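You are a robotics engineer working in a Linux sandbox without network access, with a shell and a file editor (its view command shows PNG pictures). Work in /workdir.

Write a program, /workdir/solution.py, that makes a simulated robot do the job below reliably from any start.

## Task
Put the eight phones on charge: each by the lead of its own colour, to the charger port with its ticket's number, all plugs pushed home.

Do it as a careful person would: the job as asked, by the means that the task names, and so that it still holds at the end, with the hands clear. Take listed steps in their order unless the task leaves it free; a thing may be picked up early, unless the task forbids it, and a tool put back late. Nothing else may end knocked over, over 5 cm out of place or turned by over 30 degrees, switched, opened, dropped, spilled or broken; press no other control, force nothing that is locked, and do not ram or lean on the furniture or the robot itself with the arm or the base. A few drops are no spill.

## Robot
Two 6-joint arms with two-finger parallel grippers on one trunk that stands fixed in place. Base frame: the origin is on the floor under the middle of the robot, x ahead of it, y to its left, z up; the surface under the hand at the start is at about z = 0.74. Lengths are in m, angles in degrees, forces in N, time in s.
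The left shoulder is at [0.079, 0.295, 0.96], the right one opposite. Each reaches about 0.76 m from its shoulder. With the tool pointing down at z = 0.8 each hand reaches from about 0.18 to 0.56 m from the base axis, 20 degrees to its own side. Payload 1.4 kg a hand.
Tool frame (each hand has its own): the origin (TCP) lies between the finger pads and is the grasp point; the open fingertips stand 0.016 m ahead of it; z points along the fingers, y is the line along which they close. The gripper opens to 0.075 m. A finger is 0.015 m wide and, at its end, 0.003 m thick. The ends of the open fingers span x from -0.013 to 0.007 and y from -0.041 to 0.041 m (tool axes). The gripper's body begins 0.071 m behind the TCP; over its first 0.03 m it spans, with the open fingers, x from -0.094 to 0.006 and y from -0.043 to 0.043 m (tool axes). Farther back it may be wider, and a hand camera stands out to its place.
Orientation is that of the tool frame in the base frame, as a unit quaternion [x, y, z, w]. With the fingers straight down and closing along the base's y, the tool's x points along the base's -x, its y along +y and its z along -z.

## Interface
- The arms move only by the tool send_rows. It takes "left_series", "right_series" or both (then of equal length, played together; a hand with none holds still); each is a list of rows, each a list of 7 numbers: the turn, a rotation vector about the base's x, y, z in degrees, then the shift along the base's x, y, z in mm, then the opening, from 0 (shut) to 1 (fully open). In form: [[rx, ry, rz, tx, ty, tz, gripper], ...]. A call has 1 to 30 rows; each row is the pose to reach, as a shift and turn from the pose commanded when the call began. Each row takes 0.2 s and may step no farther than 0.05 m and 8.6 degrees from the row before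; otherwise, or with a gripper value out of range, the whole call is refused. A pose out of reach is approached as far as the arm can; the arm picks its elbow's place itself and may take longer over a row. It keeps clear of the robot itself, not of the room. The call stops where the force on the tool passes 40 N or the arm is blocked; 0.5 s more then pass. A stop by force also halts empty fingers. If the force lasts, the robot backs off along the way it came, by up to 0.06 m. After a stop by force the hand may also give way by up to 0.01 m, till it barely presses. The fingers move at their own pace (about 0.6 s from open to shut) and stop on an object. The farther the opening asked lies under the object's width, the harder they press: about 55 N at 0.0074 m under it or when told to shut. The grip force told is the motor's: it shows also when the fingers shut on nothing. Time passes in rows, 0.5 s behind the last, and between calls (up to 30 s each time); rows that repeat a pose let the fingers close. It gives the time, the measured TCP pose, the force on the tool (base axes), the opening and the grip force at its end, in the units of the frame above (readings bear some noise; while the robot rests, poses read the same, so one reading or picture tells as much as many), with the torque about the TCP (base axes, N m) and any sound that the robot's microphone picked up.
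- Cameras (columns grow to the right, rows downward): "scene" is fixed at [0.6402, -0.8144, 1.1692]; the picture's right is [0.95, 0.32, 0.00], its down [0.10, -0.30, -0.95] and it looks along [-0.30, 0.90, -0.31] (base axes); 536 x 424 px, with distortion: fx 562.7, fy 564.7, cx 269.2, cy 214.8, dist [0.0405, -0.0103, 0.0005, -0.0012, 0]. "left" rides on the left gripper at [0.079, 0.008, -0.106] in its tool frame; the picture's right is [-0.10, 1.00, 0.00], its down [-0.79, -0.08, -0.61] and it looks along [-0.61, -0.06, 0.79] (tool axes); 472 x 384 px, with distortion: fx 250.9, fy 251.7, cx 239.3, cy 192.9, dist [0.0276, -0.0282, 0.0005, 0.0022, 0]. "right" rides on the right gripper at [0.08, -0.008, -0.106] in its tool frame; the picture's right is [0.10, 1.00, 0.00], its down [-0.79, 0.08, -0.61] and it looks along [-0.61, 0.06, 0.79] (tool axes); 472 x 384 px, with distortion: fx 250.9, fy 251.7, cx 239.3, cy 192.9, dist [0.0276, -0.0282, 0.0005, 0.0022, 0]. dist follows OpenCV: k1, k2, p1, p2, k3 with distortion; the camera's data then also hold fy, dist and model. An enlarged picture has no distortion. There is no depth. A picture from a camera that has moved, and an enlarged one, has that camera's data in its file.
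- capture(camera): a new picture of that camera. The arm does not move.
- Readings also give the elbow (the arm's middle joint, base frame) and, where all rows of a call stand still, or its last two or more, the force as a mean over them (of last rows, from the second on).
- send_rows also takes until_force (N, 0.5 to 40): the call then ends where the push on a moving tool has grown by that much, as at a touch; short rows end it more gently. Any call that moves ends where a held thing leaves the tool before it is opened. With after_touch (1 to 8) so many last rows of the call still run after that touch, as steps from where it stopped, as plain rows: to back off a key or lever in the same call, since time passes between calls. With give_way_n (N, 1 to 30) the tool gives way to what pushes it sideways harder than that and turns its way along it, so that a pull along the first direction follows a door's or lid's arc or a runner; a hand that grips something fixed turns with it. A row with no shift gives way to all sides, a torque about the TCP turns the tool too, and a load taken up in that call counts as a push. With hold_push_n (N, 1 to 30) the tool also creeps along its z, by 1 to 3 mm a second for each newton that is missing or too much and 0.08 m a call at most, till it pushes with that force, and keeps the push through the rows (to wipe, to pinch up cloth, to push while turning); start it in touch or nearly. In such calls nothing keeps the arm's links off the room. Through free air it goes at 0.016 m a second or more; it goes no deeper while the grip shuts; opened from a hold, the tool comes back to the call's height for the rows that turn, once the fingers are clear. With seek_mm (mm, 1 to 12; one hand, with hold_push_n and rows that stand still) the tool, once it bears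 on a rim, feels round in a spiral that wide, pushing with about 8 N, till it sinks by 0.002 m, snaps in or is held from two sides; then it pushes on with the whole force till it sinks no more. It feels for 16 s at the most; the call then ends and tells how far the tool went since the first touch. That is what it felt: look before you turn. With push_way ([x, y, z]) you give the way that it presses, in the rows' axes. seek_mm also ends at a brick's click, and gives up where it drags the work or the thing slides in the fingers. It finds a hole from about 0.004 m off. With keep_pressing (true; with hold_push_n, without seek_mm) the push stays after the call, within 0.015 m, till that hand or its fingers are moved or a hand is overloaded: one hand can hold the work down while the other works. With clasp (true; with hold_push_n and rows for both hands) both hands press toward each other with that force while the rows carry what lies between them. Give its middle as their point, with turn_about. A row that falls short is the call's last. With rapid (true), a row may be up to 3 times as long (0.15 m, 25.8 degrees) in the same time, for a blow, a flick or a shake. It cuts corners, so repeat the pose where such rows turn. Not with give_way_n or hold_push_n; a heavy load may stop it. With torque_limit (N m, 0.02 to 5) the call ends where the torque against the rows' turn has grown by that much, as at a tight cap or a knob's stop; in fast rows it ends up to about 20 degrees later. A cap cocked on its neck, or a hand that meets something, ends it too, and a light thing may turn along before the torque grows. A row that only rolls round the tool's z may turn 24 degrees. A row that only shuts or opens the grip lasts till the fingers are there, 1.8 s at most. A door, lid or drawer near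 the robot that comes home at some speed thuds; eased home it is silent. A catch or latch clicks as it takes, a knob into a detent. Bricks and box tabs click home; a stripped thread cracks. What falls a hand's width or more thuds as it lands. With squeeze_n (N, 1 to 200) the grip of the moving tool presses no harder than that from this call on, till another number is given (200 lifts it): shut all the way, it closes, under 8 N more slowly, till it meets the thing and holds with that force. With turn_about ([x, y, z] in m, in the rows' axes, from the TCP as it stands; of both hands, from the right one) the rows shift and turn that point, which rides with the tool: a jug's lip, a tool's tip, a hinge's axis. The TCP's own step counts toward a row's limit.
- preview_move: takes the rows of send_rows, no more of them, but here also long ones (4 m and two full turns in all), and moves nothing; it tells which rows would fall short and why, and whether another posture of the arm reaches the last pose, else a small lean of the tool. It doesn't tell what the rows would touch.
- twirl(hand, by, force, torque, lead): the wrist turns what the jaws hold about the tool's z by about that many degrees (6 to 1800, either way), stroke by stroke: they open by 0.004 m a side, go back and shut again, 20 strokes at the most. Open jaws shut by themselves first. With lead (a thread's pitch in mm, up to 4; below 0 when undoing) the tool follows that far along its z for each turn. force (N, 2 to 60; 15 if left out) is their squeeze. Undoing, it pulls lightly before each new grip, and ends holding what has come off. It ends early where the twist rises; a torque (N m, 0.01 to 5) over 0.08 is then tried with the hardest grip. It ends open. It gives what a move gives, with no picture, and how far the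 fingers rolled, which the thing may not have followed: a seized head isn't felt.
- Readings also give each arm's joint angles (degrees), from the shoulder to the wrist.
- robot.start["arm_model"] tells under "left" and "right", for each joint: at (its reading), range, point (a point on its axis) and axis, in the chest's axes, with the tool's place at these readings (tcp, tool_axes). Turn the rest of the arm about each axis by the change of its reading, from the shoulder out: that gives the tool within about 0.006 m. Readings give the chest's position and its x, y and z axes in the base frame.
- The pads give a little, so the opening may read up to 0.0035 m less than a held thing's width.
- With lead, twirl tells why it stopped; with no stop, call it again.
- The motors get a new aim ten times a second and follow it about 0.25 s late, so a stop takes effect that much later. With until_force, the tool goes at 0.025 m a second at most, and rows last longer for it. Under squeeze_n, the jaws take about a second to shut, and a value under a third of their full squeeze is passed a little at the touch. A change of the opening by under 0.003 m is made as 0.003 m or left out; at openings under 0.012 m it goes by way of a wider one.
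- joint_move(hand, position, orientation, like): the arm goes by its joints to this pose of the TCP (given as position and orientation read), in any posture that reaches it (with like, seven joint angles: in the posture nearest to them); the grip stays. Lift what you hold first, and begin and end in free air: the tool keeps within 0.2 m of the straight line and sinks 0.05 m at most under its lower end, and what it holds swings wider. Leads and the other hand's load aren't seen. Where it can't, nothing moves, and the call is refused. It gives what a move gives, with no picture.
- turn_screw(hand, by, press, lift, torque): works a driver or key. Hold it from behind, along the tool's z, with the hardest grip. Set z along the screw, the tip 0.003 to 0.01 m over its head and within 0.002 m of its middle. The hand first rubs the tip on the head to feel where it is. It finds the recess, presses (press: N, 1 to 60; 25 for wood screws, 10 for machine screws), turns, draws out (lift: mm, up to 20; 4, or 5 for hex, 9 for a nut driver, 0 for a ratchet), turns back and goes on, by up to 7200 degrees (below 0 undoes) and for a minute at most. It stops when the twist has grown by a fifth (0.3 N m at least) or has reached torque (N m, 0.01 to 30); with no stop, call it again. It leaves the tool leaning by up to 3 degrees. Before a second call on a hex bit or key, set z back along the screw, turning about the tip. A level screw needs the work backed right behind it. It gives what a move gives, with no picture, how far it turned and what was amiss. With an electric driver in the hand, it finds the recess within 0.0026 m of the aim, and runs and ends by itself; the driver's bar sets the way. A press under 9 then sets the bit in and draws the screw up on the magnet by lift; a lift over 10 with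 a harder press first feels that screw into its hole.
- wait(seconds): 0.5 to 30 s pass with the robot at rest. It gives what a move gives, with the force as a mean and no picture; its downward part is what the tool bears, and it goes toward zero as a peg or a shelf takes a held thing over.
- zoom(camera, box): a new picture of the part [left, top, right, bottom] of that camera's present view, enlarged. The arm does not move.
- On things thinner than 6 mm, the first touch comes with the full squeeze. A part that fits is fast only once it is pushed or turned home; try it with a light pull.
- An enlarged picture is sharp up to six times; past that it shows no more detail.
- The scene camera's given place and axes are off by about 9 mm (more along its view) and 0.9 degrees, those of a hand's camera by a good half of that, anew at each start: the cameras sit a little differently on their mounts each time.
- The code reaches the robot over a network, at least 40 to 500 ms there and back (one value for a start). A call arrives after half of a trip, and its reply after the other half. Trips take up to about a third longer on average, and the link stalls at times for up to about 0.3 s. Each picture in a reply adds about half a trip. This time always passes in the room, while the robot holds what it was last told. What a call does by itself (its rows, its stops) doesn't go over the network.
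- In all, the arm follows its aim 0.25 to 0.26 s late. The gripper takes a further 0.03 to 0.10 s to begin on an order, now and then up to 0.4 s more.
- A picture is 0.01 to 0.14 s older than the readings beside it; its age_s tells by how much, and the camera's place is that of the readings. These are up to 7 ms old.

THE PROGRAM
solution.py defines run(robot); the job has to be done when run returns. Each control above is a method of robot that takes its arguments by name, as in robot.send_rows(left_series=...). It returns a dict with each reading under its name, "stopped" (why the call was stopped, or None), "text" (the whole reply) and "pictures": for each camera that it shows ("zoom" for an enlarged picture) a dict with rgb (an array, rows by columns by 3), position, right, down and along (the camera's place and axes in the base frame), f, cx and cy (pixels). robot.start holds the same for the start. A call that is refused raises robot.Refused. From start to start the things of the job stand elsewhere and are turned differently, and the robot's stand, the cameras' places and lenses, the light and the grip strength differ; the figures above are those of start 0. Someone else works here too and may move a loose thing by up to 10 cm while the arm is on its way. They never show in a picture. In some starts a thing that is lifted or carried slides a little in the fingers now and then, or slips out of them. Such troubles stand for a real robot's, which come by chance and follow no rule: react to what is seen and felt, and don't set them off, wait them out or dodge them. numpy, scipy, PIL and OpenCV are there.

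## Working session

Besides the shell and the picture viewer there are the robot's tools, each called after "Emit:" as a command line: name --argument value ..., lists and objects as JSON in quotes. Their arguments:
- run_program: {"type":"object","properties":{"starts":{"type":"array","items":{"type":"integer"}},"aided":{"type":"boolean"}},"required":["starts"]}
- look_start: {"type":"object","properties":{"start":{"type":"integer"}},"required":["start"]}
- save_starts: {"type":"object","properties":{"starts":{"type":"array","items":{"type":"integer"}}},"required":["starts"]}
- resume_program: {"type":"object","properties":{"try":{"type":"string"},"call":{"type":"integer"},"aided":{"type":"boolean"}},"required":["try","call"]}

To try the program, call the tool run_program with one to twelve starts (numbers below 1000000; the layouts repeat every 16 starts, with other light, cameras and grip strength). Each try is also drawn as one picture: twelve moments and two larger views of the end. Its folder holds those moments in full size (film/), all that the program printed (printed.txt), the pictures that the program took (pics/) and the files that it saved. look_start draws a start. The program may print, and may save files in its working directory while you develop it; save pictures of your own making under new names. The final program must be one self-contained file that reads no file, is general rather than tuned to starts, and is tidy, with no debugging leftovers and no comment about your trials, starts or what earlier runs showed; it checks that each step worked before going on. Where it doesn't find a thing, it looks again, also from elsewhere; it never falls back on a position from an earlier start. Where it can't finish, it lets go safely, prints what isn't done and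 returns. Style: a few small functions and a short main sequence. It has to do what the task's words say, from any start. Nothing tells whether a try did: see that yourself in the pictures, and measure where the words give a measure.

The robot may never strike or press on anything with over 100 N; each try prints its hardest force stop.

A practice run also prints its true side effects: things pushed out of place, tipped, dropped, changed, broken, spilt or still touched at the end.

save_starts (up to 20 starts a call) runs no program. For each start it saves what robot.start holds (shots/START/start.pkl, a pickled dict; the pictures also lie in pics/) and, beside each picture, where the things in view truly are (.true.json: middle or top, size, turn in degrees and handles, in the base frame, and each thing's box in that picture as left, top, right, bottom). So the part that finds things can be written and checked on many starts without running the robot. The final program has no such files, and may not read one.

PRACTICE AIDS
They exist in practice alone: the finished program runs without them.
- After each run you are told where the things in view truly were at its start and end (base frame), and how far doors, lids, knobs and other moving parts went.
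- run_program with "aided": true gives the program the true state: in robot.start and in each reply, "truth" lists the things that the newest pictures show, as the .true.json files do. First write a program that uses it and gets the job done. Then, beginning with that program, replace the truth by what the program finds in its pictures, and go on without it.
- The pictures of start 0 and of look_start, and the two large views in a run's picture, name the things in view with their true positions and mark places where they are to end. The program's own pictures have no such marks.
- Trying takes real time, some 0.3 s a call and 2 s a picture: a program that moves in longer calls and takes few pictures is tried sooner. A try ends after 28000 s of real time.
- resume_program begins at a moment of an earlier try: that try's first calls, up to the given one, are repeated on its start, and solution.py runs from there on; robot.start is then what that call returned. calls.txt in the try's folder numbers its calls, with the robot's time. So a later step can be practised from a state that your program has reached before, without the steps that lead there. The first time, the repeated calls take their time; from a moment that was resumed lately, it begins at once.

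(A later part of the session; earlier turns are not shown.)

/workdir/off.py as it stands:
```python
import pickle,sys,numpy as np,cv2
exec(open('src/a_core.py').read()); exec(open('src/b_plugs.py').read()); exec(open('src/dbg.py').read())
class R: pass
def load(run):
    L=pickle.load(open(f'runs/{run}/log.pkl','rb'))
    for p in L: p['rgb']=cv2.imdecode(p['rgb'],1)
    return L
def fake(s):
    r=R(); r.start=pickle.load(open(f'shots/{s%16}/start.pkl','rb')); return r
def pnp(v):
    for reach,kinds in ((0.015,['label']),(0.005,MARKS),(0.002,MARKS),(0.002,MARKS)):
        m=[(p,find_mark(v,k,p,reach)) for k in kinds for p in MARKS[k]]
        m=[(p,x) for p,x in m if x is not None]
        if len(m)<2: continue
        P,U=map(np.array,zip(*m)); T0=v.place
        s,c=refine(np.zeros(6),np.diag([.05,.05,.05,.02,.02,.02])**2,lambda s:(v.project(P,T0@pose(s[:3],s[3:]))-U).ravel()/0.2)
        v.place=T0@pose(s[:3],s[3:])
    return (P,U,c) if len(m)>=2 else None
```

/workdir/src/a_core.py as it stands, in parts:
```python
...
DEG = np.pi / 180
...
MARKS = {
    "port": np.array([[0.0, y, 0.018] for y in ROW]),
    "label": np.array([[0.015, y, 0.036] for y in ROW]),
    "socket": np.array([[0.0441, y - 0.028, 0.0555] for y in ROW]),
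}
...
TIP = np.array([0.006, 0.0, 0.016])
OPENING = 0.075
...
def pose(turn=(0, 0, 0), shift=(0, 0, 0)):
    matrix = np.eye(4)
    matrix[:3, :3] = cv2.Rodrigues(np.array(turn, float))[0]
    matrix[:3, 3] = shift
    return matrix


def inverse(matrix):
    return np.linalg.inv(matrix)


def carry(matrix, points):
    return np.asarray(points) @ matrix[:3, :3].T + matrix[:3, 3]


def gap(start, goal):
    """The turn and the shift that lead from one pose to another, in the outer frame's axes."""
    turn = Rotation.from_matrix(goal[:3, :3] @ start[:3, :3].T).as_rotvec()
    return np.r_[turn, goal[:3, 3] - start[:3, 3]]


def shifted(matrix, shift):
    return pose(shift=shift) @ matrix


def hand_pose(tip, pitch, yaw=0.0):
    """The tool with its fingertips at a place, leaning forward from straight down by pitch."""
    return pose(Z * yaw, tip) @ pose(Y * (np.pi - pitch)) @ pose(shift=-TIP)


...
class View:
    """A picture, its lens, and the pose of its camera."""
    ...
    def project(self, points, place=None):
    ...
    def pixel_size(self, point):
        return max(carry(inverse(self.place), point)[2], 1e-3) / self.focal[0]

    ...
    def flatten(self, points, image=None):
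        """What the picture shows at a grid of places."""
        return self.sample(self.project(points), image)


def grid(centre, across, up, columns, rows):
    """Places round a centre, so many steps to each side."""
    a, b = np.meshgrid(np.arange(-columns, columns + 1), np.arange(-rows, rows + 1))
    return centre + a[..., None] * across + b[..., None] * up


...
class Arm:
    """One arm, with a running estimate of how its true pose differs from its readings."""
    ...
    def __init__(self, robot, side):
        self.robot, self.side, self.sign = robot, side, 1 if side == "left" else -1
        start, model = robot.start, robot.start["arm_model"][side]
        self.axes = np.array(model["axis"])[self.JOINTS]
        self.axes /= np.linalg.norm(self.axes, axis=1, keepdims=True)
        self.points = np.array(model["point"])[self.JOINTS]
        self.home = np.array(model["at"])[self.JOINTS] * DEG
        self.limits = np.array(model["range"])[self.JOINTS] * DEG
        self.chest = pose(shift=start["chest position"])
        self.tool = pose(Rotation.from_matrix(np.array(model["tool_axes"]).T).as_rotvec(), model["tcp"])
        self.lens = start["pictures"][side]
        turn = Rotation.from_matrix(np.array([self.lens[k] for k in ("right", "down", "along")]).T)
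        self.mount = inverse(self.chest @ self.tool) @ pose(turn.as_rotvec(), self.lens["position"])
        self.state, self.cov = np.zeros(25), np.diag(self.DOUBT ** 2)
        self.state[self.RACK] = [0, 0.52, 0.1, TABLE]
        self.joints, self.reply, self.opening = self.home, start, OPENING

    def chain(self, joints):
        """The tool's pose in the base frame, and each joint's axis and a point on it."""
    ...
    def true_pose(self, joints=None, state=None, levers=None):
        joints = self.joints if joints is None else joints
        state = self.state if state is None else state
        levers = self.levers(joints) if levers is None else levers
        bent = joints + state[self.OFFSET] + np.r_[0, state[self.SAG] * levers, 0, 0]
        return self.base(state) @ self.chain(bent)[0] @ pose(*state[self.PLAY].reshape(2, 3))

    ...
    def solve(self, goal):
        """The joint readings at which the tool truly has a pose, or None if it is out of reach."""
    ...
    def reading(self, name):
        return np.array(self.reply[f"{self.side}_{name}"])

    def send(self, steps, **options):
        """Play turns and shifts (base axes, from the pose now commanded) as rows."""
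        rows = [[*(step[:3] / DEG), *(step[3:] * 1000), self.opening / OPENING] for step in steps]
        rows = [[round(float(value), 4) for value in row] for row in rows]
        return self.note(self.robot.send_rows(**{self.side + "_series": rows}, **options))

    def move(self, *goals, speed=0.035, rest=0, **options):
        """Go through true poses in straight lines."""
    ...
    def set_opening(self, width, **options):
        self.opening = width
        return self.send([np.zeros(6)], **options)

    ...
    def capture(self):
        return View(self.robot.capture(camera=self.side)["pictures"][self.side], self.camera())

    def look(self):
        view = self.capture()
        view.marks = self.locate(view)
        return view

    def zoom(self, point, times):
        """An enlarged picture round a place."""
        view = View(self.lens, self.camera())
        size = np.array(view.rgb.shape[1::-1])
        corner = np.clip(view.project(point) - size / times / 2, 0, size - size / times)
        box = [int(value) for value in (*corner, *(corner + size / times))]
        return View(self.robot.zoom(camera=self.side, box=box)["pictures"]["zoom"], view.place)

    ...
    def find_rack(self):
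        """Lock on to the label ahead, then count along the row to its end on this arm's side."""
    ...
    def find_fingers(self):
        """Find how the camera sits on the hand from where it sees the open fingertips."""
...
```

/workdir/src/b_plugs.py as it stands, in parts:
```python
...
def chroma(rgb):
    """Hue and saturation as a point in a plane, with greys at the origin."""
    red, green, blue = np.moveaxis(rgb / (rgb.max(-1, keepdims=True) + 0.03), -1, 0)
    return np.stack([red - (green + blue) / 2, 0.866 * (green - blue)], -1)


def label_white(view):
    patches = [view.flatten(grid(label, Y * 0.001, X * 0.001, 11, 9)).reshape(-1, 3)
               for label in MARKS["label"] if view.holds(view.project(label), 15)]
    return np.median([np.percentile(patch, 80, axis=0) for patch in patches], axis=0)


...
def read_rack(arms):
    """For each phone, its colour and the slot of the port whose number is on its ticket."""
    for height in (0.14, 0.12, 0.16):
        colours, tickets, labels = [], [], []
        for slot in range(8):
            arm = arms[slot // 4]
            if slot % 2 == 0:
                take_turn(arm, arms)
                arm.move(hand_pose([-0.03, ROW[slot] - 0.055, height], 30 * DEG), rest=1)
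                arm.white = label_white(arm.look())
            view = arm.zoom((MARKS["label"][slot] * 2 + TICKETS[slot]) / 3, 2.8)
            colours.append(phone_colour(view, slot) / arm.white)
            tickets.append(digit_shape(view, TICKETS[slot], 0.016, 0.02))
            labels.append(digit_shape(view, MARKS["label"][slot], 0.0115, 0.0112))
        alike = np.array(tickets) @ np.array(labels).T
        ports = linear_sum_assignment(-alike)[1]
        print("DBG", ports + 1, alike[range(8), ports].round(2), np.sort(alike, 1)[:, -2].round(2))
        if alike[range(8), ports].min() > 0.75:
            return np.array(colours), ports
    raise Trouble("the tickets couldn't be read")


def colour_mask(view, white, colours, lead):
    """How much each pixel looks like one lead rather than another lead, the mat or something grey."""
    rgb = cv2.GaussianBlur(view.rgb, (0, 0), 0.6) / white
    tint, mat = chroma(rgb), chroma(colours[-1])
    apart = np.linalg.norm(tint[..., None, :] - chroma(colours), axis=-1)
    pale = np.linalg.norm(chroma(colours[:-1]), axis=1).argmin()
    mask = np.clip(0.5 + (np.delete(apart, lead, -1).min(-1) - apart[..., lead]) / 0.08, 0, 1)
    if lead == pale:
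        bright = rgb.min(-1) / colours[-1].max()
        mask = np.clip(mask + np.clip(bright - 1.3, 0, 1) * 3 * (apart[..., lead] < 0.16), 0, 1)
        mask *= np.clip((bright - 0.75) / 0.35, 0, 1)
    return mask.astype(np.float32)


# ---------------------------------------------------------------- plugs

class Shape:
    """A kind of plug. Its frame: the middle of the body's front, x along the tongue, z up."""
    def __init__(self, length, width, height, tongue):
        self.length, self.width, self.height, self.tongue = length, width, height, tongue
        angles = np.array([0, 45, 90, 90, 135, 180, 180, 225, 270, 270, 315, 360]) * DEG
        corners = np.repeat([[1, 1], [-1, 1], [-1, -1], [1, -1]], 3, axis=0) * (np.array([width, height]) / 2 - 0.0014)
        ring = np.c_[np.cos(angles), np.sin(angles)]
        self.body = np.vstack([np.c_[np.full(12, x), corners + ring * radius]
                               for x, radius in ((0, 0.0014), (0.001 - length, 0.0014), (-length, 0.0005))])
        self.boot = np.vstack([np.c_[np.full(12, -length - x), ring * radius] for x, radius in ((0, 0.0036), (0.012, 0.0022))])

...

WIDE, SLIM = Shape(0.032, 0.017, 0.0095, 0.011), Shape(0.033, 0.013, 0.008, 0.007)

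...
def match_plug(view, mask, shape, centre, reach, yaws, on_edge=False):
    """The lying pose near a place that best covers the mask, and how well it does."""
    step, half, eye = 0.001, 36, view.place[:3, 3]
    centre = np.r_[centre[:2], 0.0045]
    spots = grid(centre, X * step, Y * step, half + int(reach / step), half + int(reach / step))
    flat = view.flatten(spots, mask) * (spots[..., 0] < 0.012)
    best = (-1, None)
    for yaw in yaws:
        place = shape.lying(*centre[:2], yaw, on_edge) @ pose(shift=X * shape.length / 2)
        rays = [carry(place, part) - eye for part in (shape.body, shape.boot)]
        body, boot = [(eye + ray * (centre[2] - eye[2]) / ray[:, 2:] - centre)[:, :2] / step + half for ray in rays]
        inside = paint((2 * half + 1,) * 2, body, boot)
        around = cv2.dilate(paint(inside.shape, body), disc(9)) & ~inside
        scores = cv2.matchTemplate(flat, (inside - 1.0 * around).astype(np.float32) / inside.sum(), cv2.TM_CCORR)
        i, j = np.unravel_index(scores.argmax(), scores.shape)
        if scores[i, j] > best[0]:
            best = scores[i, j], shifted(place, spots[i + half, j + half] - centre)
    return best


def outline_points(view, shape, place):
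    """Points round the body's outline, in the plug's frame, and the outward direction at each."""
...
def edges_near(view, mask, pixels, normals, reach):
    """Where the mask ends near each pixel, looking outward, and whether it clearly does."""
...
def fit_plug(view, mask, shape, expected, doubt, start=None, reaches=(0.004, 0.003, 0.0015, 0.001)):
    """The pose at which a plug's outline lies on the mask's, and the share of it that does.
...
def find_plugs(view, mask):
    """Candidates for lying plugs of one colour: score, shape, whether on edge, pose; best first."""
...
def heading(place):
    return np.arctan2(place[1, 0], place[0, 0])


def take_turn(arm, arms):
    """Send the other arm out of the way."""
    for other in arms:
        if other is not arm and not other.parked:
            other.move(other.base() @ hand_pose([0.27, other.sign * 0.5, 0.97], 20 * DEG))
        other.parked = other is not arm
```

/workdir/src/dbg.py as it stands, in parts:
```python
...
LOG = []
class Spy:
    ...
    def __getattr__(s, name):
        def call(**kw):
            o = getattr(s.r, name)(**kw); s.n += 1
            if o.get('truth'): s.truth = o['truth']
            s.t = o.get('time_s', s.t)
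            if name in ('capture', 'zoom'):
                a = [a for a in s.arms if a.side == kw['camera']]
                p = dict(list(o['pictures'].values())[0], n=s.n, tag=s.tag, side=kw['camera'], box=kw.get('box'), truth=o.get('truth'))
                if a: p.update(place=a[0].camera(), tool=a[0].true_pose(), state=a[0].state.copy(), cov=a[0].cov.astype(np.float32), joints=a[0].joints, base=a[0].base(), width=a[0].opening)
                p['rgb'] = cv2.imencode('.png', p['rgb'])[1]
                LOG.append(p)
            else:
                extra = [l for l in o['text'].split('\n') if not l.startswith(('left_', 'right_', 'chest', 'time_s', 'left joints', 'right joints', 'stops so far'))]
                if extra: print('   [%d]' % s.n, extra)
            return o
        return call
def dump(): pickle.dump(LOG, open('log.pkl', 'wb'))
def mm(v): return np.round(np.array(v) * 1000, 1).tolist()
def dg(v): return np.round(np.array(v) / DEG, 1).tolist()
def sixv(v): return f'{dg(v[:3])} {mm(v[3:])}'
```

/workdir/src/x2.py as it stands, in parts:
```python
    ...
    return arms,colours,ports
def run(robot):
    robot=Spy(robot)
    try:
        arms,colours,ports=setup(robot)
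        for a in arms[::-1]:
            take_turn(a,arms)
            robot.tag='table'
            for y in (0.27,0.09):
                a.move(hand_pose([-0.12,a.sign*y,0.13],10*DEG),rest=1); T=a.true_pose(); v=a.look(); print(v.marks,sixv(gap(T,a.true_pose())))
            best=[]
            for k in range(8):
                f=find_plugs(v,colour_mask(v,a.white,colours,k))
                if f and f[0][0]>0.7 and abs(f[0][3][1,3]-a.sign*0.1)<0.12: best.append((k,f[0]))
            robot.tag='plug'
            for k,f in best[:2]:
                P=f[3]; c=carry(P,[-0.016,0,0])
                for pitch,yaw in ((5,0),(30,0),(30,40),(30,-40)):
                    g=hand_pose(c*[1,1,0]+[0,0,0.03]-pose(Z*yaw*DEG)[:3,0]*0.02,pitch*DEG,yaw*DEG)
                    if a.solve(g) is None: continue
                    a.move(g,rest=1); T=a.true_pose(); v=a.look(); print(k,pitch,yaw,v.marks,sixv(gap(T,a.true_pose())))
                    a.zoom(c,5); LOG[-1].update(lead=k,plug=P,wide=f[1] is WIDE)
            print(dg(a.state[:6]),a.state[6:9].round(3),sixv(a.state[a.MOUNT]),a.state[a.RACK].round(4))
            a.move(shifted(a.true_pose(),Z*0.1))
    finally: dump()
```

```bash
cd /workdir; python3 - <<'E'
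s=open('src/b_plugs.py').read()
s=s.replace("(inside - 1.0 * around).astype(np.float32) / inside.sum()","np.float32((inside - 1.0 * around) / inside.sum())")
s=s.replace('        print("DBG", ports + 1, alike[range(8), ports].round(2), np.sort(alike, 1)[:, -2].round(2))\n','')
open('src/b_plugs.py','w').write(s)
s=open('src/dbg.py').read()
s=s.replace("if extra: print('   [%d]' % s.n, extra)","if extra: say('   [%d]' % s.n, extra)")
s+='''NOTES = []
def say(*a): NOTES.append(' '.join(str(x) for x in a))
def dump():
    pickle.dump(LOG, open('log.pkl', 'wb')); open('notes.txt', 'w').write('\\n'.join(NOTES) + '\\n')
def guarded(main):
    def run(robot):
        import traceback
        try: main(Spy(robot))
        except Exception as e: say(traceback.format_exc()); print('EXC', repr(e)[:200])
        dump()
    return run
'''
s=s.replace("def dump(): pickle.dump(LOG, open('log.pkl', 'wb'))\n","")
open('src/dbg.py','w').write(s)
s=open('src/x2.py').read()
s=s.replace('print(','say(').replace('def run(robot):\n    robot=Spy(robot)\n    try:','def main(robot):\n    if 1:').replace('    finally: dump()','run=guarded(main)')
open('src/x2.py','w').write(s)
E
cat >> off.py <<'E'
def colours_of(L):
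    c=[p for p in L if p['tag']=='colours'][0]; return c['colours'],c['white']
def draw(im,v,shape,P,col=(0,255,255),sc=1):
    for part in (shape.body,shape.boot):
        h=cv2.convexHull(np.round(((v.project(carry(P,part))+.5)*sc-.5)*16).astype(np.int32)); cv2.polylines(im,[h],True,col,1,cv2.LINE_AA,4)
def bgr(p,sc=1): return cv2.resize(p['rgb'][...,::-1].copy(),None,fx=sc,fy=sc,interpolation=cv2.INTER_CUBIC)
def sheet(ims,cols,out='v/a.png'):
    H=max(i.shape[0] for i in ims);W=max(i.shape[1] for i in ims)
    ims=[cv2.copyMakeBorder(i,0,H-i.shape[0],0,W-i.shape[1],0) for i in ims]
    while len(ims)%cols: ims.append(ims[0]*0)
    cv2.imwrite(out,np.vstack([np.hstack(ims[i:i+cols]) for i in range(0,len(ims),cols)]))
E
cat > t.py <<'E'
from off import *
ims=[]
for s in (13,9):
  L=load(f'007_start{s}'); C,W=colours_of(L)
  print([(p['tag'][0],p['side'][0],int(np.median(p['rgb'][-15:,200:270])),int(label_white(View(p,p['place']))[1])) for p in L if p['tag'] in('rack','read','table') and not p['box']])
  for p in L:
    if p['tag']!='table': continue
    v=View(p,p['place']); pnp(v); im=bgr(p,1.5); cl=np.zeros_like(p['rgb']); t0=time.process_time()
    for k in range(8):
        m=colour_mask(v,W[p['side']],C,k); cl=np.maximum(cl,(m[...,None]*C[k]/C[k].max()*255).astype(np.uint8))
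        f=find_plugs(v,m)
        print(k,[(round(float(x[0]),2),'W' if x[1] is WIDE else 's',int(x[2]),mm(x[3][:2,3]),int(heading(x[3])/DEG)) for x in f[:3]]) if s==13 and f else 0
        for sh in (WIDE,SLIM):
            g=[x for x in f if x[1] is sh and x[0]>0.5]
            if g: draw(im,v,sh,g[0][3],(0,255,255) if sh is WIDE else (255,255,0),1.5)
    print(time.process_time()-t0)
    ims.append(np.vstack([im[::-1,::-1][200:],cv2.resize(cl[::-1,::-1,::-1],None,fx=1.5,fy=1.5)[200:]]))
sheet(ims[1::2],2)
E
python3 t.py
```

```text
[('r', 'l', 74, 42), ('r', 'r', 38, 39), ('r', 'l', 80, 210), ('r', 'l', 83, 198), ('r', 'r', 38, 137), ('r', 'r', 48, 158), ('t', 'r', 40, 118), ('t', 'r', 35, 149)]
3 [(0.78, 's', 0, [-37.8, -149.8], 10), (0.76, 'W', 0, [-42.2, -109.9], 10), (0.69, 's', 0, [-40.8, -108.8], 10)]
5 [(0.64, 's', 0, [-137.5, -68.7], 180), (0.57, 's', 1, [-137.5, -70.7], 180), (0.56, 'W', 0, [-134.9, -79.7], -149)]
6 [(0.86, 'W', 0, [-68.0, -283.7], 0), (0.84, 's', 0, [-70.5, -323.7], 0), (0.73, 's', 0, [-67.5, -283.7], 0)]
7 [(0.81, 'W', 0, [-64.0, -185.7], 0), (0.8, 's', 0, [-64.5, -225.7], 0), (0.72, 'W', 1, [-68.0, -227.7], 0)]
1.714892706
1 [(0.86, 'W', 0, [-106.0, 56.5], 0), (0.8, 's', 0, [-110.5, 16.5], 0), (0.75, 'W', 0, [-111.2, 12.7], -10)]
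3 [(0.75, 'W', 0, [-43.2, -109.7], 10), (0.72, 's', 0, [-37.8, -149.6], 10), (0.72, 's', 0, [-41.8, -109.6], 10)]
4 [(0.82, 's', 0, [-37.8, 6.4], 10), (0.81, 'W', 0, [-45.2, 45.3], 10), (0.71, 'W', 1, [-40.2, 4.3], 10)]
5 [(0.84, 's', 0, [-105.5, -67.5], 0), (0.83, 'W', 0, [-105.0, -28.5], 0), (0.71, 'W', 0, [-107.0, -66.5], 0)]
6 [(0.82, 'W', 0, [-69.0, -282.5], 0), (0.73, 'W', 1, [-69.0, -279.5], 0), (0.71, 's', 0, [-68.5, -281.5], 0)]
7 [(0.79, 's', 0, [-64.5, -224.5], 0), (0.79, 'W', 0, [-64.0, -185.5], 0), (0.74, 's', 0, [-63.5, -185.5], 0)]
2.104876752
[('r', 'l', 41, 84), ('r', 'l', 40, 99), ('r', 'r', 41, 36), ('r', 'l', 31, 129), ('r', 'l', 45, 146), ('r', 'r', 35, 148), ('r', 'r', 46, 160), ('t', 'r', 38, 137), ('t', 'r', 34, 141)]
1.824430919
2.190278618
```

View /workdir/v/a.png

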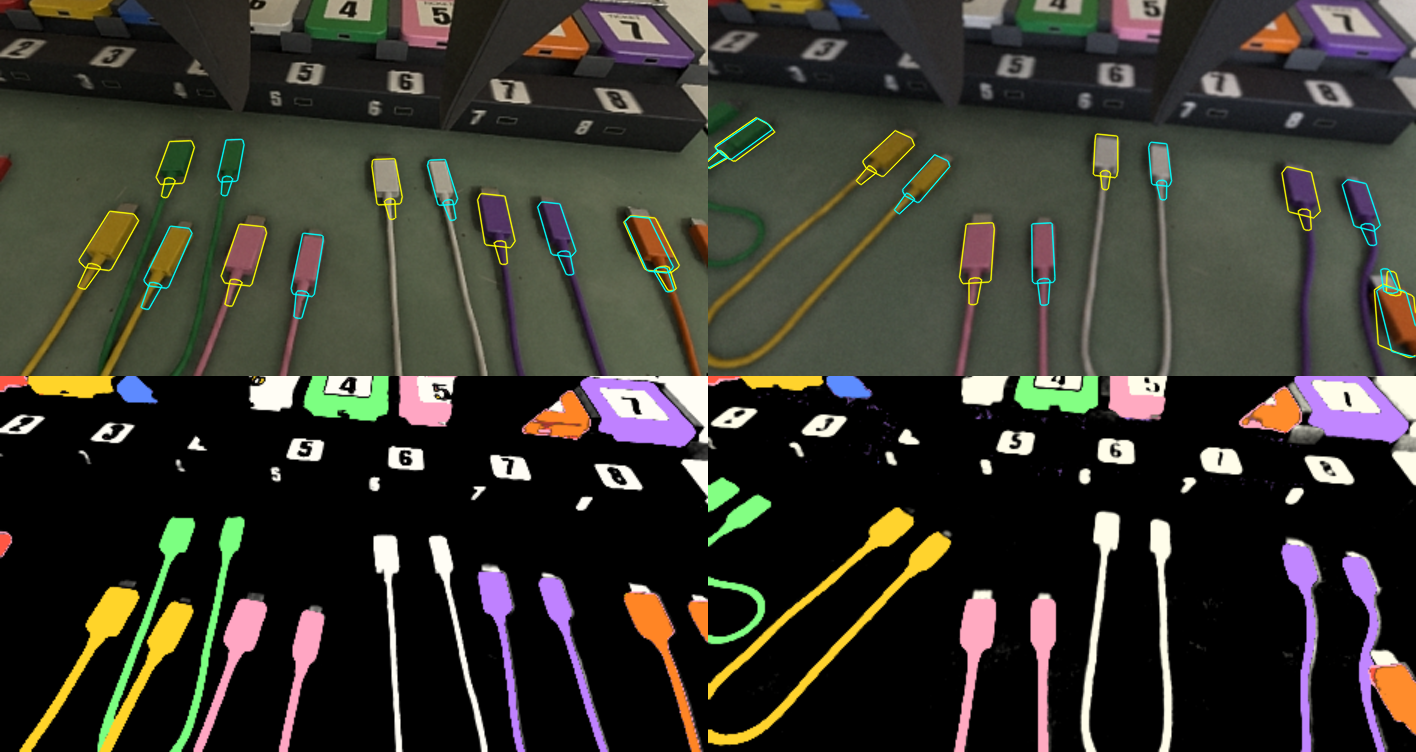

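```bash
cd /workdir; cat > mk.sh <<'E'
#!/bin/sh
cat src/a_core.py src/b_plugs.py $(ls src/c_*.py 2>/dev/null) src/dbg.py "$@" > solution.py && python3 -c "import solution"
E
chmod +x mk.sh; ./mk.sh src/x2.py
```

```text
(no output)
```

Emit:
run_program --starts '[13,5]'

```text
start 13: the program ran to its end; ended at 123 s after 83 calls; force stops 0; side effects: none; picture: runs/008_start13/film.png
truly, at the start (base frame, m): red charging lead middle [0.292, 0.259, 0.742]; red wide plug middle [0.371, 0.296, 0.745], turned -78.0 degrees; red slim plug middle [0.379, 0.257, 0.744], turned -78.0 degrees; yellow charging lead middle [0.262, 0.132, 0.743]; yellow wide plug middle [0.349, 0.147, 0.745], turned -91.0 degrees; yellow slim plug middle [0.342, 0.106, 0.745], turned -94.0 degrees; blue charging lead middle [0.303, 0.36, 0.742]; blue wide plug middle [0.378, 0.403, 0.745], turned -73.0 degrees; blue slim plug middle [0.388, 0.365, 0.744], turned -73.0 degrees; white charging lead middle [0.329, -0.052, 0.742]; white wide plug middle [0.412, -0.023, 0.745], turned -83.0 degrees; white slim plug middle [0.415, -0.063, 0.744], turned -83.0 degrees; green charging lead middle [0.329, 0.101, 0.742]; green wide plug middle [0.41, 0.133, 0.745], turned -82.0 degrees; green slim plug middle [0.415, 0.093, 0.744], turned -82.0 degrees; pink charging lead middle [0.264, 0.046, 0.742]
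truly, at the end (base frame, m): red charging lead middle [0.292, 0.259, 0.742]; red wide plug middle [0.371, 0.296, 0.745], turned -78.0 degrees; red slim plug middle [0.379, 0.257, 0.744], turned -78.0 degrees; yellow charging lead middle [0.262, 0.132, 0.743]; yellow wide plug middle [0.349, 0.147, 0.745], turned -91.0 degrees; yellow slim plug middle [0.342, 0.106, 0.745], turned -94.0 degrees; blue charging lead middle [0.303, 0.36, 0.742]; blue wide plug middle [0.378, 0.403, 0.745], turned -73.0 degrees; blue slim plug middle [0.388, 0.365, 0.744], turned -73.0 degrees; white charging lead middle [0.329, -0.052, 0.742]; white wide plug middle [0.412, -0.023, 0.745], turned -83.0 degrees; white slim plug middle [0.415, -0.063, 0.744], turned -83.0 degrees; green charging lead middle [0.329, 0.101, 0.742]; green wide plug middle [0.41, 0.133, 0.745], turned -82.0 degrees; green slim plug middle [0.415, 0.093, 0.744], turned -82.0 degrees; pink charging lead middle [0.264, 0.046, 0.742]

start 5: the program ran to its end; ended at 68 s after 55 calls; force stops 0; side effects: none; picture: runs/008_start5/film.png
truly, at the start (base frame, m): red charging lead middle [0.371, 0.289, 0.742]; red wide plug middle [0.457, 0.305, 0.745], turned -92.0 degrees; red slim plug middle [0.454, 0.265, 0.744], turned -92.0 degrees; yellow charging lead middle [0.302, 0.102, 0.742]; yellow wide plug middle [0.388, 0.115, 0.745], turned -95.0 degrees; yellow slim plug middle [0.383, 0.075, 0.744], turned -95.0 degrees; blue charging lead middle [0.319, 0.392, 0.742]; blue wide plug middle [0.406, 0.391, 0.745], turned -104.0 degrees; blue slim plug middle [0.395, 0.352, 0.744], turned -104.0 degrees; white charging lead middle [0.318, -0.071, 0.742]; white wide plug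 middle [0.392, -0.025, 0.745], turned -71.0 degrees; white slim plug middle [0.404, -0.063, 0.744], turned -71.0 degrees; green charging lead middle [0.317, 0.232, 0.742]; green wide plug middle [0.403, 0.221, 0.745], turned -110.0 degrees; green slim plug middle [0.388, 0.184, 0.744], turned -110.0 degrees; pink charging lead middle [0.377, 0.029, 0.742]
truly, at the end (base frame, m): red charging lead middle [0.371, 0.289, 0.742]; red wide plug middle [0.457, 0.305, 0.745], turned -92.0 degrees; red slim plug middle [0.454, 0.265, 0.744], turned -92.0 degrees; yellow charging lead middle [0.302, 0.102, 0.742]; yellow wide plug middle [0.388, 0.115, 0.745], turned -95.0 degrees; yellow slim plug middle [0.383, 0.075, 0.744], turned -95.0 degrees; blue charging lead middle [0.319, 0.392, 0.742]; blue wide plug middle [0.406, 0.391, 0.745], turned -104.0 degrees; blue slim plug middle [0.395, 0.352, 0.744], turned -104.0 degrees; white charging lead middle [0.318, -0.071, 0.742]; white wide plug middle [0.392, -0.025, 0.745], turned -71.0 degrees; white slim plug middle [0.404, -0.063, 0.744], turned -71.0 degrees; green charging lead middle [0.317, 0.232, 0.742]; green wide plug middle [0.403, 0.221, 0.745], turned -110.0 degrees; green slim plug middle [0.388, 0.184, 0.744], turned -110.0 degrees; pink charging lead middle [0.377, 0.029, 0.742]
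EXC Trouble('out of reach')
```

```bash
cd /workdir; grep -v '^\[\[' runs/008_start13/notes.txt | cut -c1-150; tail -12 runs/008_start5/notes.txt | cut -c1-150; cat > t.py <<'E'
from off import *
from scipy.optimize import least_squares
G={}
for s in (13,5):
  L=load(f'008_start{s}'); C,W=colours_of(L)
  for i,p in enumerate(L):
    if 'lead' in p:
        v=View(p,p['place']); m=colour_mask(v,W[p['side']],C,p['lead'])
        f=View(L[i-1],p['place']); q=grid(p['plug'][:3,3],X*.001,Y*.001,10,10)
        G.setdefault((s,p['lead'],p['wide']),[]).append((v,m,p,v.flatten(q).mean()/f.flatten(q).mean()))
ims=[]
for key,D in G.items():
    dims=np.array([.031,.0165,.0095] if key[2] else [.031,.0125,.008]); P0=D[0][2]['plug']
    x=np.zeros(7+6*len(D)); x[:3]=dims*1000
    def unpack(x):
        sh=Shape(*x[:3]/1000,0); P=P0@pose(Z*x[3]*DEG,[x[4]/1000,x[5]/1000,0]); P[2,3]=(x[2]/2+x[6])/1000
        return sh,P,[pose(shift=d[2]['tool'][:3,3])@pose(e[:3]*.1*DEG,e[3:]*.0005)@pose(shift=-d[2]['tool'][:3,3])@d[2]['place'] for d,e in zip(D,x[7:].reshape(-1,6))]
    for reach in (.004,.003,.002,.001,.001):
        sh,P,cams=unpack(x); M=[]
        for (v,m,p,_),c in zip(D,cams):
            v.place=c; pts,nr=outline_points(v,sh,P); sz=v.pixel_size(P[:3,3])
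            e,ok=edges_near(v,m,v.project(carry(P,pts)),nr,int(reach/sz)+2)
            M.append((pts[ok],nr[ok],e[ok],sz))
        d0=x[:3].copy()
        def res(x):
            sh,P,cams=unpack(x); out=[x[7:]]
            for (v,*_),c,(pts,nr,e,sz) in zip(D,cams,M):
                dd=(x[:3]-d0)/1000; q=pts+np.c_[-dd[0]*np.clip(-pts[:,0]/(d0[0]/1000),0,1),np.clip(pts[:,1]/(d0[1]/2000-.0014),-1,1)*dd[1]/2,np.clip(pts[:,2]/(d0[2]/2000-.0014),-1,1)*dd[2]/2]
                r=((v.project(carry(P,q),c)-e)*nr).sum(1)*sz/.0002; out.append(r/np.sqrt(1+(r*.0008/reach)**2))
            return np.concatenate(out)
        r=least_squares(res,x); x=r.x
    print(key,len(D),'dims',x[:3].round(2),'table',x[6].round(2),'rms',np.std(r.fun[6*len(D):]).round(2),'cam',np.abs(x[7:]).max().round(1),[round(float(d[3]),2) for d in D])
    sh,P,cams=unpack(x)
    for (v,m,p,_),c in zip(D,cams):
        v.place=c; im=bgr(p); draw(im,v,sh,P); ims.append(im[::-1,::-1][60:330,90:380])
sheet(ims[:15],5)
E
python3 t.py
```

```text
fingers True [0.3, -0.0, 0.2] [2.0, -3.6, 17.7]
6 [1.3, 0.2, 0.2] [0.6, 5.0, 2.4]
fingers True [0.1, -0.0, -0.3] [-0.8, -3.8, 2.7]
10 [-0.3, 0.0, -0.3] [2.1, -1.3, 1.1]
11 [0.2, -0.1, -0.1] [0.9, -0.8, 0.3]
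16 [-0.1, -0.1, -0.0] [0.8, 0.5, -0.4]
3 5 0 5 [0.1, -0.1, 0.0] [1.6, -0.8, 0.5]
3 30 0 11 [-0.1, 0.2, 0.0] [0.4, -1.8, -0.5]
3 30 40 8 [-0.2, -0.3, 0.2] [1.3, -0.8, 0.5]
3 30 -40 8 [0.1, -0.0, -0.2] [0.3, -0.7, -0.9]
4 30 0 9 [-0.3, 0.1, -0.1] [1.4, -1.9, -1.5]
4 30 40 7 [-0.4, -0.1, 0.1] [-0.3, -0.6, -0.9]
[-0.0, 0.2, 0.0, -0.4, -0.1, -0.0] [0.025 0.007 0.046] [-0.2, -0.5, -0.3] [0.5, -4.6, 2.2] [0.0025 0.468  0.0919 0.7401]
8 [-0.2, -0.1, 0.0] [0.5, -0.4, 0.1]
12 [0.2, -0.0, -0.0] [0.5, -0.7, -0.9]
0 5 0 4 [0.0, -0.1, 0.1] [0.2, 0.8, 0.5]
0 30 0 6 [0.0, 0.0, -0.0] [-0.4, 0.4, 0.9]
0 30 40 4 [-0.2, -0.3, 0.2] [-0.2, 1.0, 0.9]
0 30 -40 9 [0.3, -0.1, 0.0] [0.1, -0.7, 0.5]
1 5 0 3 [0.2, 0.2, 0.0] [-0.1, 1.5, -0.3]
1 30 0 7 [0.2, 0.1, 0.0] [0.6, 1.2, -1.3]
1 30 40 7 [0.1, -0.1, 0.2] [1.2, 1.1, -0.5]
1 30 -40 6 [0.4, -0.1, -0.1] [0.0, -0.6, -0.1]
[-0.0, -0.3, 0.8, 2.5, -0.2, 4.2] [0.013 0.003 0.039] [-0.1, 0.1, 0.2] [1.6, -4.5, 17.7] [-0.0025  0.4514  0.0845  0.7415]
[-0.0, 0.3, -0.0, 2.8, -1.0, -4.2] [0.013 0.001 0.018] [-0.3, -0.4, 0.2] [-4.8, -0.8, 0.0] [0.008  0.502  0.0918 0.7419]
Traceback (most recent call last):
  File "solution.py", line 618, in run
    try: main(Spy(robot))
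         ~~~~^^^^^^^^^^^^
  File "solution.py", line 659, in main
    a.move(shifted(a.true_pose(),Z*0.1))
    ~~~~~~^^^^^^^^^^^^^^^^^^^^^^^^^^^^^^
  File "solution.py", line 296, in move
    raise Trouble("out of reach")
<run_path>.Trouble: out of reach

(13, 3, True) 4 dims [26.01 17.04  9.41] table -1.77 rms 0.21 cam 0.4 [1.1, 1.17, 1.2, 1.26]
(13, 4, False) 2 dims [26.1  12.91  8.46] table -1.83 rms 0.31 cam 0.4 [1.25, 1.0]
(13, 0, True) 4 dims [25.96 16.78  9.43] table -1.88 rms 0.43 cam 0.7 [0.97, 0.9, 1.05, 0.94]
(13, 1, True) 4 dims [26.06 17.15  9.7 ] table -1.48 rms 0.4 cam 1.1 [0.89, 0.99, 0.92, 0.98]
(5, 3, True) 4 dims [25.97 17.1   9.54] table -1.68 rms 0.17 cam 0.6 [1.28, 1.21, 1.01, 1.24]
(5, 5, True) 3 dims [26.22 17.    9.7 ] table -1.97 rms 0.37 cam 0.5 [1.14, 1.17, 1.17]
```

View /workdir/v/a.png

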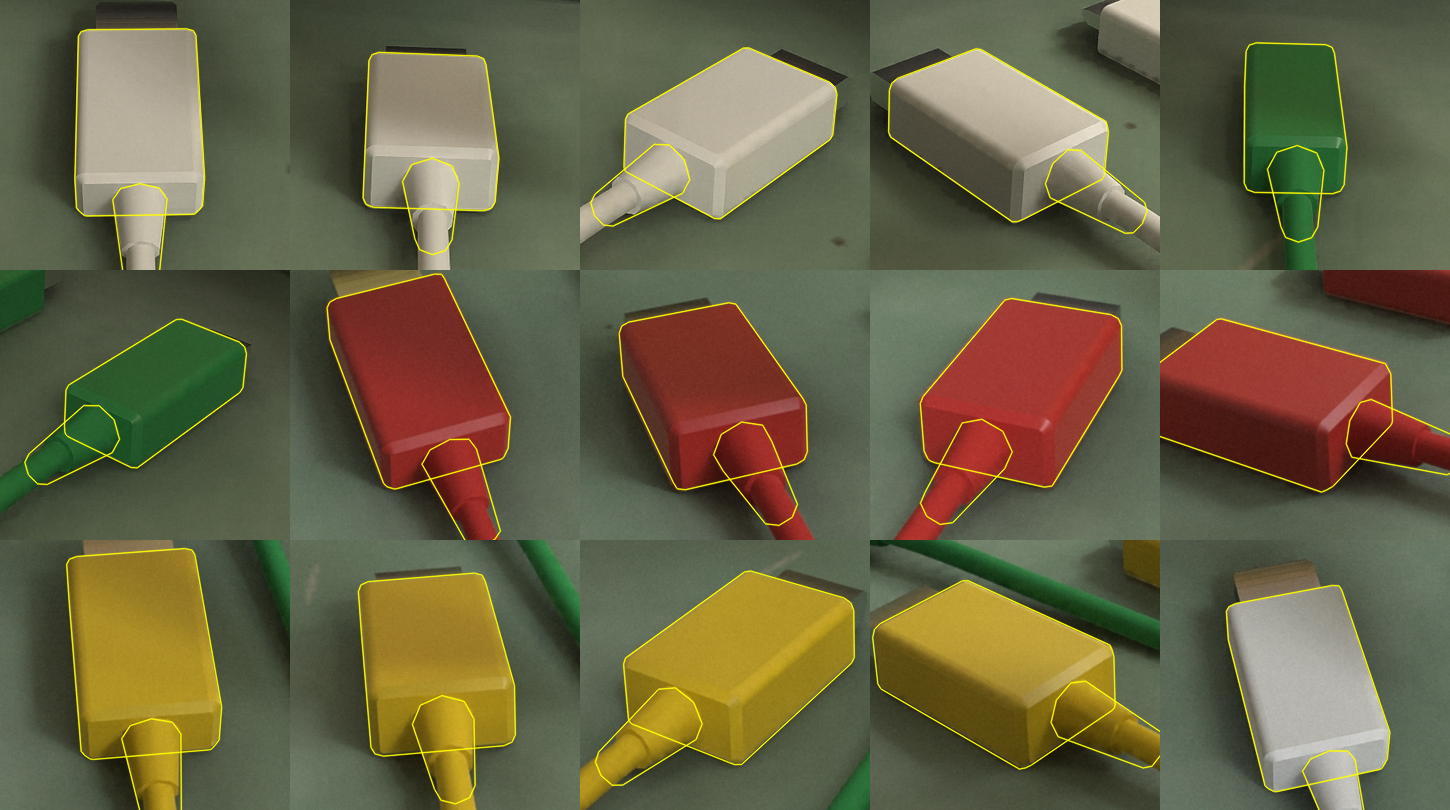

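```bash
cd /workdir; python3 - <<'E'
s=open('src/a_core.py').read()
s=s.replace("[0.0, y, 0.018]","[0.0, y, 0.020]").replace("[0.015, y, 0.036]","[0.015, y, 0.038]").replace("0.0555]","0.0575]").replace("0.0612]","0.0632]")
s=s.replace("self.joints, self.reply, self.opening = self.home, start, OPENING","self.joints, self.reply, self.opening = self.home, start, OPENING\n        self.parked, self.white = False, np.ones(3)")
open('src/a_core.py','w').write(s)
s=open('src/b_plugs.py').read()
s=s.replace("Shape(0.032, 0.017, 0.0095, 0.011), Shape(0.033, 0.013, 0.008, 0.007)","Shape(0.026, 0.017, 0.0095, 0.009), Shape(0.026, 0.013, 0.0085, 0.006)").replace("((0, 0.0036), (0.012, 0.0022))","((0, 0.0035), (0.008, 0.0023), (0.012, 0.0018))").replace("step, half, eye = 0.001, 36,","step, half, eye = 0.001, 32,")
a=s.index('def colour_mask'); b=s.index('# ---------------------------------------------------------------- plugs')
s=s[:a]+'''def colour_mask(view, white, colours, lead):
    """How much each pixel looks like one lead (or like the mat, which is the last colour)."""
    rgb = cv2.GaussianBlur(view.rgb, (0, 0), 0.6) / white
    apart = np.linalg.norm(chroma(rgb)[..., None, :] - chroma(colours), axis=-1)
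    mask = np.clip(0.5 + (np.delete(apart, lead, -1).min(-1) - apart[..., lead]) / 0.08, 0, 1)
    if lead == np.linalg.norm(chroma(colours), axis=1).argmin():
        mat = rgb[..., 1][apart[..., -1] < 0.04]
        bright = rgb.min(-1) / (np.median(mat) if len(mat) > 0.1 * mask.size else np.percentile(rgb, 97) / 2)
        mask = np.clip(mask + np.clip(bright - 1.3, 0, 1) * 3 * (apart[..., lead] < 0.16), 0, 1)
        mask *= np.clip((bright - 0.75) / 0.35, 0, 1)
    return mask.astype(np.float32)


'''+s[b:]
open('src/b_plugs.py','w').write(s)
E
cat > src/x3.py <<'E'
PITCH=30*DEG; GRIP=0.019
def setup(robot):
    arms=[Arm(robot,s) for s in('left','right')]; robot.arms=arms
    for a in arms:
        take_turn(a,arms)
        robot.tag='rack'; v=a.find_rack(); a.white=label_white(v)
        a.mat=np.median(v.flatten(grid(np.array([-0.07,v.place[1,3],0]),X*.002,Y*.002,25,60)),axis=(0,1))/a.white
        a.move(hand_pose([-0.17,a.sign*0.12,0.07],10*DEG),rest=1)
        robot.tag='fingers'; say('fingers',a.find_fingers(),sixv(a.state[a.MOUNT]))
        a.look()
    robot.tag='read'
    colours,ports=read_rack(arms)
    colours=np.vstack([colours,np.mean([a.mat for a in arms],0)])
    LOG.append(dict(tag='colours',colours=colours,white={a.side:a.white for a in arms},side=None,rgb=cv2.imencode('.png',np.zeros((2,2,3),np.uint8))[1]))
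    return arms,colours,ports
def grip_pose(place,up=0.0):
    return hand_pose(carry(place,-X*GRIP)*[1,1,0]+Z*(0.0008+up),PITCH,heading(place))
def st(a): return f"F{a.reading('force').tolist()} w{a.reading('width')} g{a.reading('grip_force')} {a.reply['stopped']}"
def scene(robot,tag): robot.tag=tag; robot.capture(camera='scene')
def pick(robot,a,colours,k,sh,P):
    a.opening=sh.width+0.014
    a.move(grip_pose(P,0.08),grip_pose(P,0.025),rest=1)
    robot.tag='hover'; a.look(); z=a.zoom(carry(P,-X*.013),4); m=colour_mask(z,a.white,colours,k)
    sc,P1=match_plug(z,m,sh,carry(P,-X*.013),0.01,heading(P)+np.arange(-20,21,5)*DEG)
    P2,q=fit_plug(z,m,sh,P1,np.r_[5*DEG,5*DEG,10*DEG,.004,.004,.0015]); LOG[-1].update(lead=k,plug=P2,wide=sh is WIDE)
    say('hover',round(sc,2),round(q,2),sixv(gap(P,P2)))
    a.move(grip_pose(P2,0.014),grip_pose(P2),speed=0.012,rest=2); say(' down',sixv(gap(grip_pose(P2),a.true_pose())),st(a))
    a.set_opening(0); say(' shut',sixv(gap(grip_pose(P2),a.true_pose())),st(a))
    robot.tag='shut'; a.look(); say(' seen',sixv(gap(grip_pose(P2),a.true_pose())))
    held=inverse(a.true_pose())@P2
    held[1,3]=0
    held=see_held(robot,a,colours,k,sh,held)
    return held
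def see_held(robot,a,colours,k,sh,held):
    P=a.true_pose()@held; z=a.zoom(carry(P,-X*.008),5); m=colour_mask(z,a.white,colours,k)
    P2,q=fit_plug(z,m,sh,P,np.r_[2*DEG,5*DEG,2*DEG,.002,.002,.002]); LOG[-1].update(lead=k,plug=P2,wide=sh is WIDE)
    say('  held',round(q,2),sixv(gap(P,P2)),'at',sixv(gap(np.eye(4),P2)))
    return inverse(a.true_pose())@P2
def insert(robot,a,colours,k,sh,held,target):
    def at(d,up=0): return pose(shift=target-X*(sh.tongue+d)+Z*up)@inverse(held)
    def err(): return sixv(gap(pose(shift=target),a.true_pose()@held))
    a.move(at(0.035,0.04),at(0.03),rest=1); robot.tag='far'; a.look(); held=see_held(robot,a,colours,k,sh,held)
    for d in (0.012,0.003):
        a.move(at(d),speed=0.01,rest=1); robot.tag='near'; e0=err(); v=a.look(); say(' near',v.marks,e0,err(),st(a))
    see_held(robot,a,colours,k,sh,held)
    way=a.chain(a.joints)[0][:3,:3]@a.true_pose()[:3,:3].T@X
    a.send([np.zeros(6)]*3,hold_push_n=25,seek_mm=3,push_way=way.tolist()); say(' push',err(),st(a))
    robot.tag='pushed'; a.look(); say(' seen',err()); see_held(robot,a,colours,k,sh,held)
    a.set_opening(sh.width+0.012); say(' open',err(),st(a))
    T=a.true_pose(); a.move(shifted(T,[-0.005,0,0.02]),shifted(T,[-0.01,0,0.03]),speed=0.015,rest=1); robot.tag='after'; a.look()
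    z=a.zoom(target-X*.012,4); m=colour_mask(z,a.white,colours,k)
    P2,q=fit_plug(z,m,sh,pose(shift=target),np.r_[2*DEG,2*DEG,2*DEG,.004,.0005,.0003]); LOG[-1].update(lead=k,plug=P2,wide=sh is WIDE)
    say(' after',round(q,2),sixv(gap(pose(shift=target),P2)))
def table(robot,a,colours,k,sh,y):
    a.opening=0; robot.tag='table'
    a.move(hand_pose([-0.16,y,0.14],5*DEG),rest=1); v=a.look()
    f=[x for x in find_plugs(v,colour_mask(v,a.white,colours,k)) if x[1] is sh]
    say('found',[(round(float(x[0]),2),x[2],mm(x[3][:2,3]),int(heading(x[3])/DEG)) for x in f[:2]])
    return f[0][3]
def main(robot):
    arms,colours,ports=setup(robot)
    a=arms[0]; take_turn(a,arms)
    for k in (0,1):
        P=table(robot,a,colours,k,WIDE,0.13)
        held=pick(robot,a,colours,k,WIDE,P)
        port=MARKS['port'][ports[k]]
        tip=carry(a.true_pose(),TIP)
        a.move(hand_pose(tip+Z*0.05,PITCH,heading(P)),hand_pose([tip[0]-0.03,tip[1],0.33],20*DEG),speed=0.025,rest=3); scene(robot,'up')
        S=np.array([-0.03,port[1]-0.07,0])
        a.move(hand_pose(S+Z*0.33,20*DEG),speed=0.02,rest=6); scene(robot,'over')
        for d in ([0,0,0.29],[-0.03,0,0.25],[-0.08,0,0.2],[-0.11,0.03,0.15]):
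            a.move(hand_pose(S+d,20*DEG),speed=0.02,rest=1); scene(robot,'lay')
        insert(robot,a,colours,k,WIDE,held,port); scene(robot,'in')
        P=table(robot,a,colours,k,SLIM,port[1]-0.01)
        held=pick(robot,a,colours,k,SLIM,P)
        a.move(shifted(a.true_pose(),Z*0.09),speed=0.02)
        insert(robot,a,colours,k,SLIM,held,MARKS['socket'][k]); scene(robot,'in')
run=guarded(main)
E
./mk.sh src/x3.py
```

```text
(no output)
```

Emit:
run_program --starts '[5]'

```text
start 5: the program ran to its end; ended at 53 s after 40 calls; force stops 0; side effects: cs red lead a is still touched; picture: runs/009_start5/film.png
truly, at the start (base frame, m): red charging lead middle [0.371, 0.289, 0.742]; red wide plug middle [0.457, 0.305, 0.745], turned -92.0 degrees; red slim plug middle [0.454, 0.265, 0.744], turned -92.0 degrees; yellow charging lead middle [0.302, 0.102, 0.742]; yellow wide plug middle [0.388, 0.115, 0.745], turned -95.0 degrees; yellow slim plug middle [0.383, 0.075, 0.744], turned -95.0 degrees; blue charging lead middle [0.319, 0.392, 0.742]; blue wide plug middle [0.406, 0.391, 0.745], turned -104.0 degrees; blue slim plug middle [0.395, 0.352, 0.744], turned -104.0 degrees; white charging lead middle [0.318, -0.071, 0.742]; white wide plug middle [0.392, -0.025, 0.745], turned -71.0 degrees; white slim plug middle [0.404, -0.063, 0.744], turned -71.0 degrees; green charging lead middle [0.317, 0.232, 0.742]; green wide plug middle [0.403, 0.221, 0.745], turned -110.0 degrees; green slim plug middle [0.388, 0.184, 0.744], turned -110.0 degrees; pink charging lead middle [0.377, 0.029, 0.742]
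truly, at the end (base frame, m): red charging lead middle [0.371, 0.289, 0.742]; red wide plug middle [0.456, 0.304, 0.745], turned -94.0 degrees; red slim plug middle [0.454, 0.265, 0.744], turned -92.0 degrees; yellow charging lead middle [0.302, 0.102, 0.742]; yellow wide plug middle [0.388, 0.115, 0.745], turned -95.0 degrees; yellow slim plug middle [0.383, 0.075, 0.744], turned -95.0 degrees; blue charging lead middle [0.319, 0.392, 0.742]; blue wide plug middle [0.406, 0.391, 0.745], turned -104.0 degrees; blue slim plug middle [0.395, 0.352, 0.744], turned -104.0 degrees; white charging lead middle [0.318, -0.071, 0.742]; white wide plug middle [0.392, -0.025, 0.745], turned -71.0 degrees; white slim plug middle [0.404, -0.063, 0.744], turned -71.0 degrees; green charging lead middle [0.317, 0.232, 0.742]; green wide plug middle [0.403, 0.221, 0.745], turned -110.0 degrees; green slim plug middle [0.388, 0.184, 0.744], turned -110.0 degrees; pink charging lead middle [0.377, 0.029, 0.742]
EXC Trouble('out of reach')
```

```bash
cd /workdir; cut -c1-330 runs/009_start5/notes.txt
```

```text
fingers True [-0.2, 0.1, 1.1] [4.7, 2.1, 1.0]
fingers True [0.1, -0.4, 0.4] [-4.9, 0.3, -0.6]
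found [(0.87, False, [-48.0, 216.1], 0), (0.75, True, [-56.0, 175.1], 0)]
hover 0.91 1.0 [-0.1, -0.2, -2.3] [1.5, -0.8, -0.3]
 down [-0.0, -0.1, 0.1] [0.3, 0.0, -0.5] F[-0.6, 0.0, 4.0] w0.031 g0.1 None
 shut [0.0, -0.2, 0.2] [1.1, 0.1, -0.1] F[0.1, -0.5, 1.0] w0.0158 g58.7 None
 seen [-0.0, -0.2, 0.0] [0.7, -1.1, 0.2]
  held 0.75 [-0.6, 1.0, -3.4] [-1.5, -1.0, 0.6] at [-0.7, 0.8, -5.6] [-48.0, 213.2, 5.1]
Traceback (most recent call last):
  File "solution.py", line 618, in run
    try: main(Spy(robot))
         ~~~~^^^^^^^^^^^^
  File "solution.py", line 689, in main
    a.move(hand_pose(tip+Z*0.05,PITCH,heading(P)),hand_pose([tip[0]-0.03,tip[1],0.33],20*DEG),speed=0.025,rest=3); scene(robot,'up')
    ~~~~~~^^^^^^^^^^^^^^^^^^^^^^^^^^^^^^^^^^^^^^^^^^^^^^^^^^^^^^^^^^^^^^^^^^^^^^^^^^^^^^^^^^^^^^^^^^^^^^^^^^^^^^^
  File "solution.py", line 297, in move
    raise Trouble("out of reach")
<run_path>.Trouble: out of reach
```

```bash
cd /workdir; cat > t.py <<'E'
from off import *
a=Arm(fake(0),'left'); a.state[a.RACK]=[0,0,0,.74]
for z,pitch in ((0,30),(0,15),(0.055,30),(0.14,5),(0.2,20),(0.2,40),(0.33,20),(0.33,30),(0.33,45),(0.33,60)):
    out=[]
    for y in (0.5,0.3,0.1,0,-0.1,-0.2):
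        xs=[x for x in np.arange(0.12,0.72,0.02) if a.solve(hand_pose([x,y,z],pitch*DEG)) is not None]
        out.append('%.2f-%.2f'%(min(xs),max(xs)) if xs else '    -    ')
    print(z,pitch,*out)
E
python3 t.py; cat >> off.py <<'E'
def show(run,tags,cols=4,crop=None,sc=1,sel=slice(None)):
    ims=[]
    for p in load(run):
        if p['tag'] in tags and ('lead' in p or p['side']=='scene'):
            im=bgr(p)
            if 'lead' in p: draw(im,View(p,p['place']),WIDE if p['wide'] else SLIM,p['plug']); im=im[::-1,::-1].copy()
            if crop: im=im[crop[1]:crop[3],crop[0]:crop[2]].copy()
            if sc!=1: im=cv2.resize(im,None,fx=sc,fy=sc,interpolation=cv2.INTER_AREA if sc<1 else cv2.INTER_CUBIC)
            cv2.putText(im,f"{p['n']} {p['tag']}",(3,12),0,.45,(0,255,255)); ims.append(im)
    sheet(ims[sel],cols)
E
python3 -c "
from off import *
show('009_start5',['hover','shut'],2)"
```

```text
0 30 0.12-0.62 0.26-0.66 0.12-0.62 0.12-0.58 0.12-0.48 0.12-0.32
0 15 0.12-0.56 0.20-0.60 0.12-0.56 0.12-0.50 0.12-0.42 0.12-0.24
0.055 30 0.12-0.62 0.22-0.66 0.12-0.62 0.12-0.56 0.12-0.48 0.12-0.30
0.14 5 0.12-0.48 0.12-0.52 0.12-0.48 0.12-0.42 0.12-0.32     -    
0.2 20 0.12-0.52 0.12-0.56 0.12-0.52 0.12-0.46 0.12-0.34     -    
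0.2 40 0.12-0.62 0.12-0.66 0.12-0.62 0.12-0.56 0.12-0.46     -    
0.33 20     -     0.26-0.42     -         -         -         -    
0.33 30 0.22-0.46 0.20-0.52 0.22-0.46     -         -         -    
0.33 45 0.20-0.56 0.16-0.62 0.20-0.56 0.22-0.48     -         -    
0.33 60 0.22-0.66 0.12-0.70 0.22-0.66 0.22-0.58 0.26-0.46     -    
```

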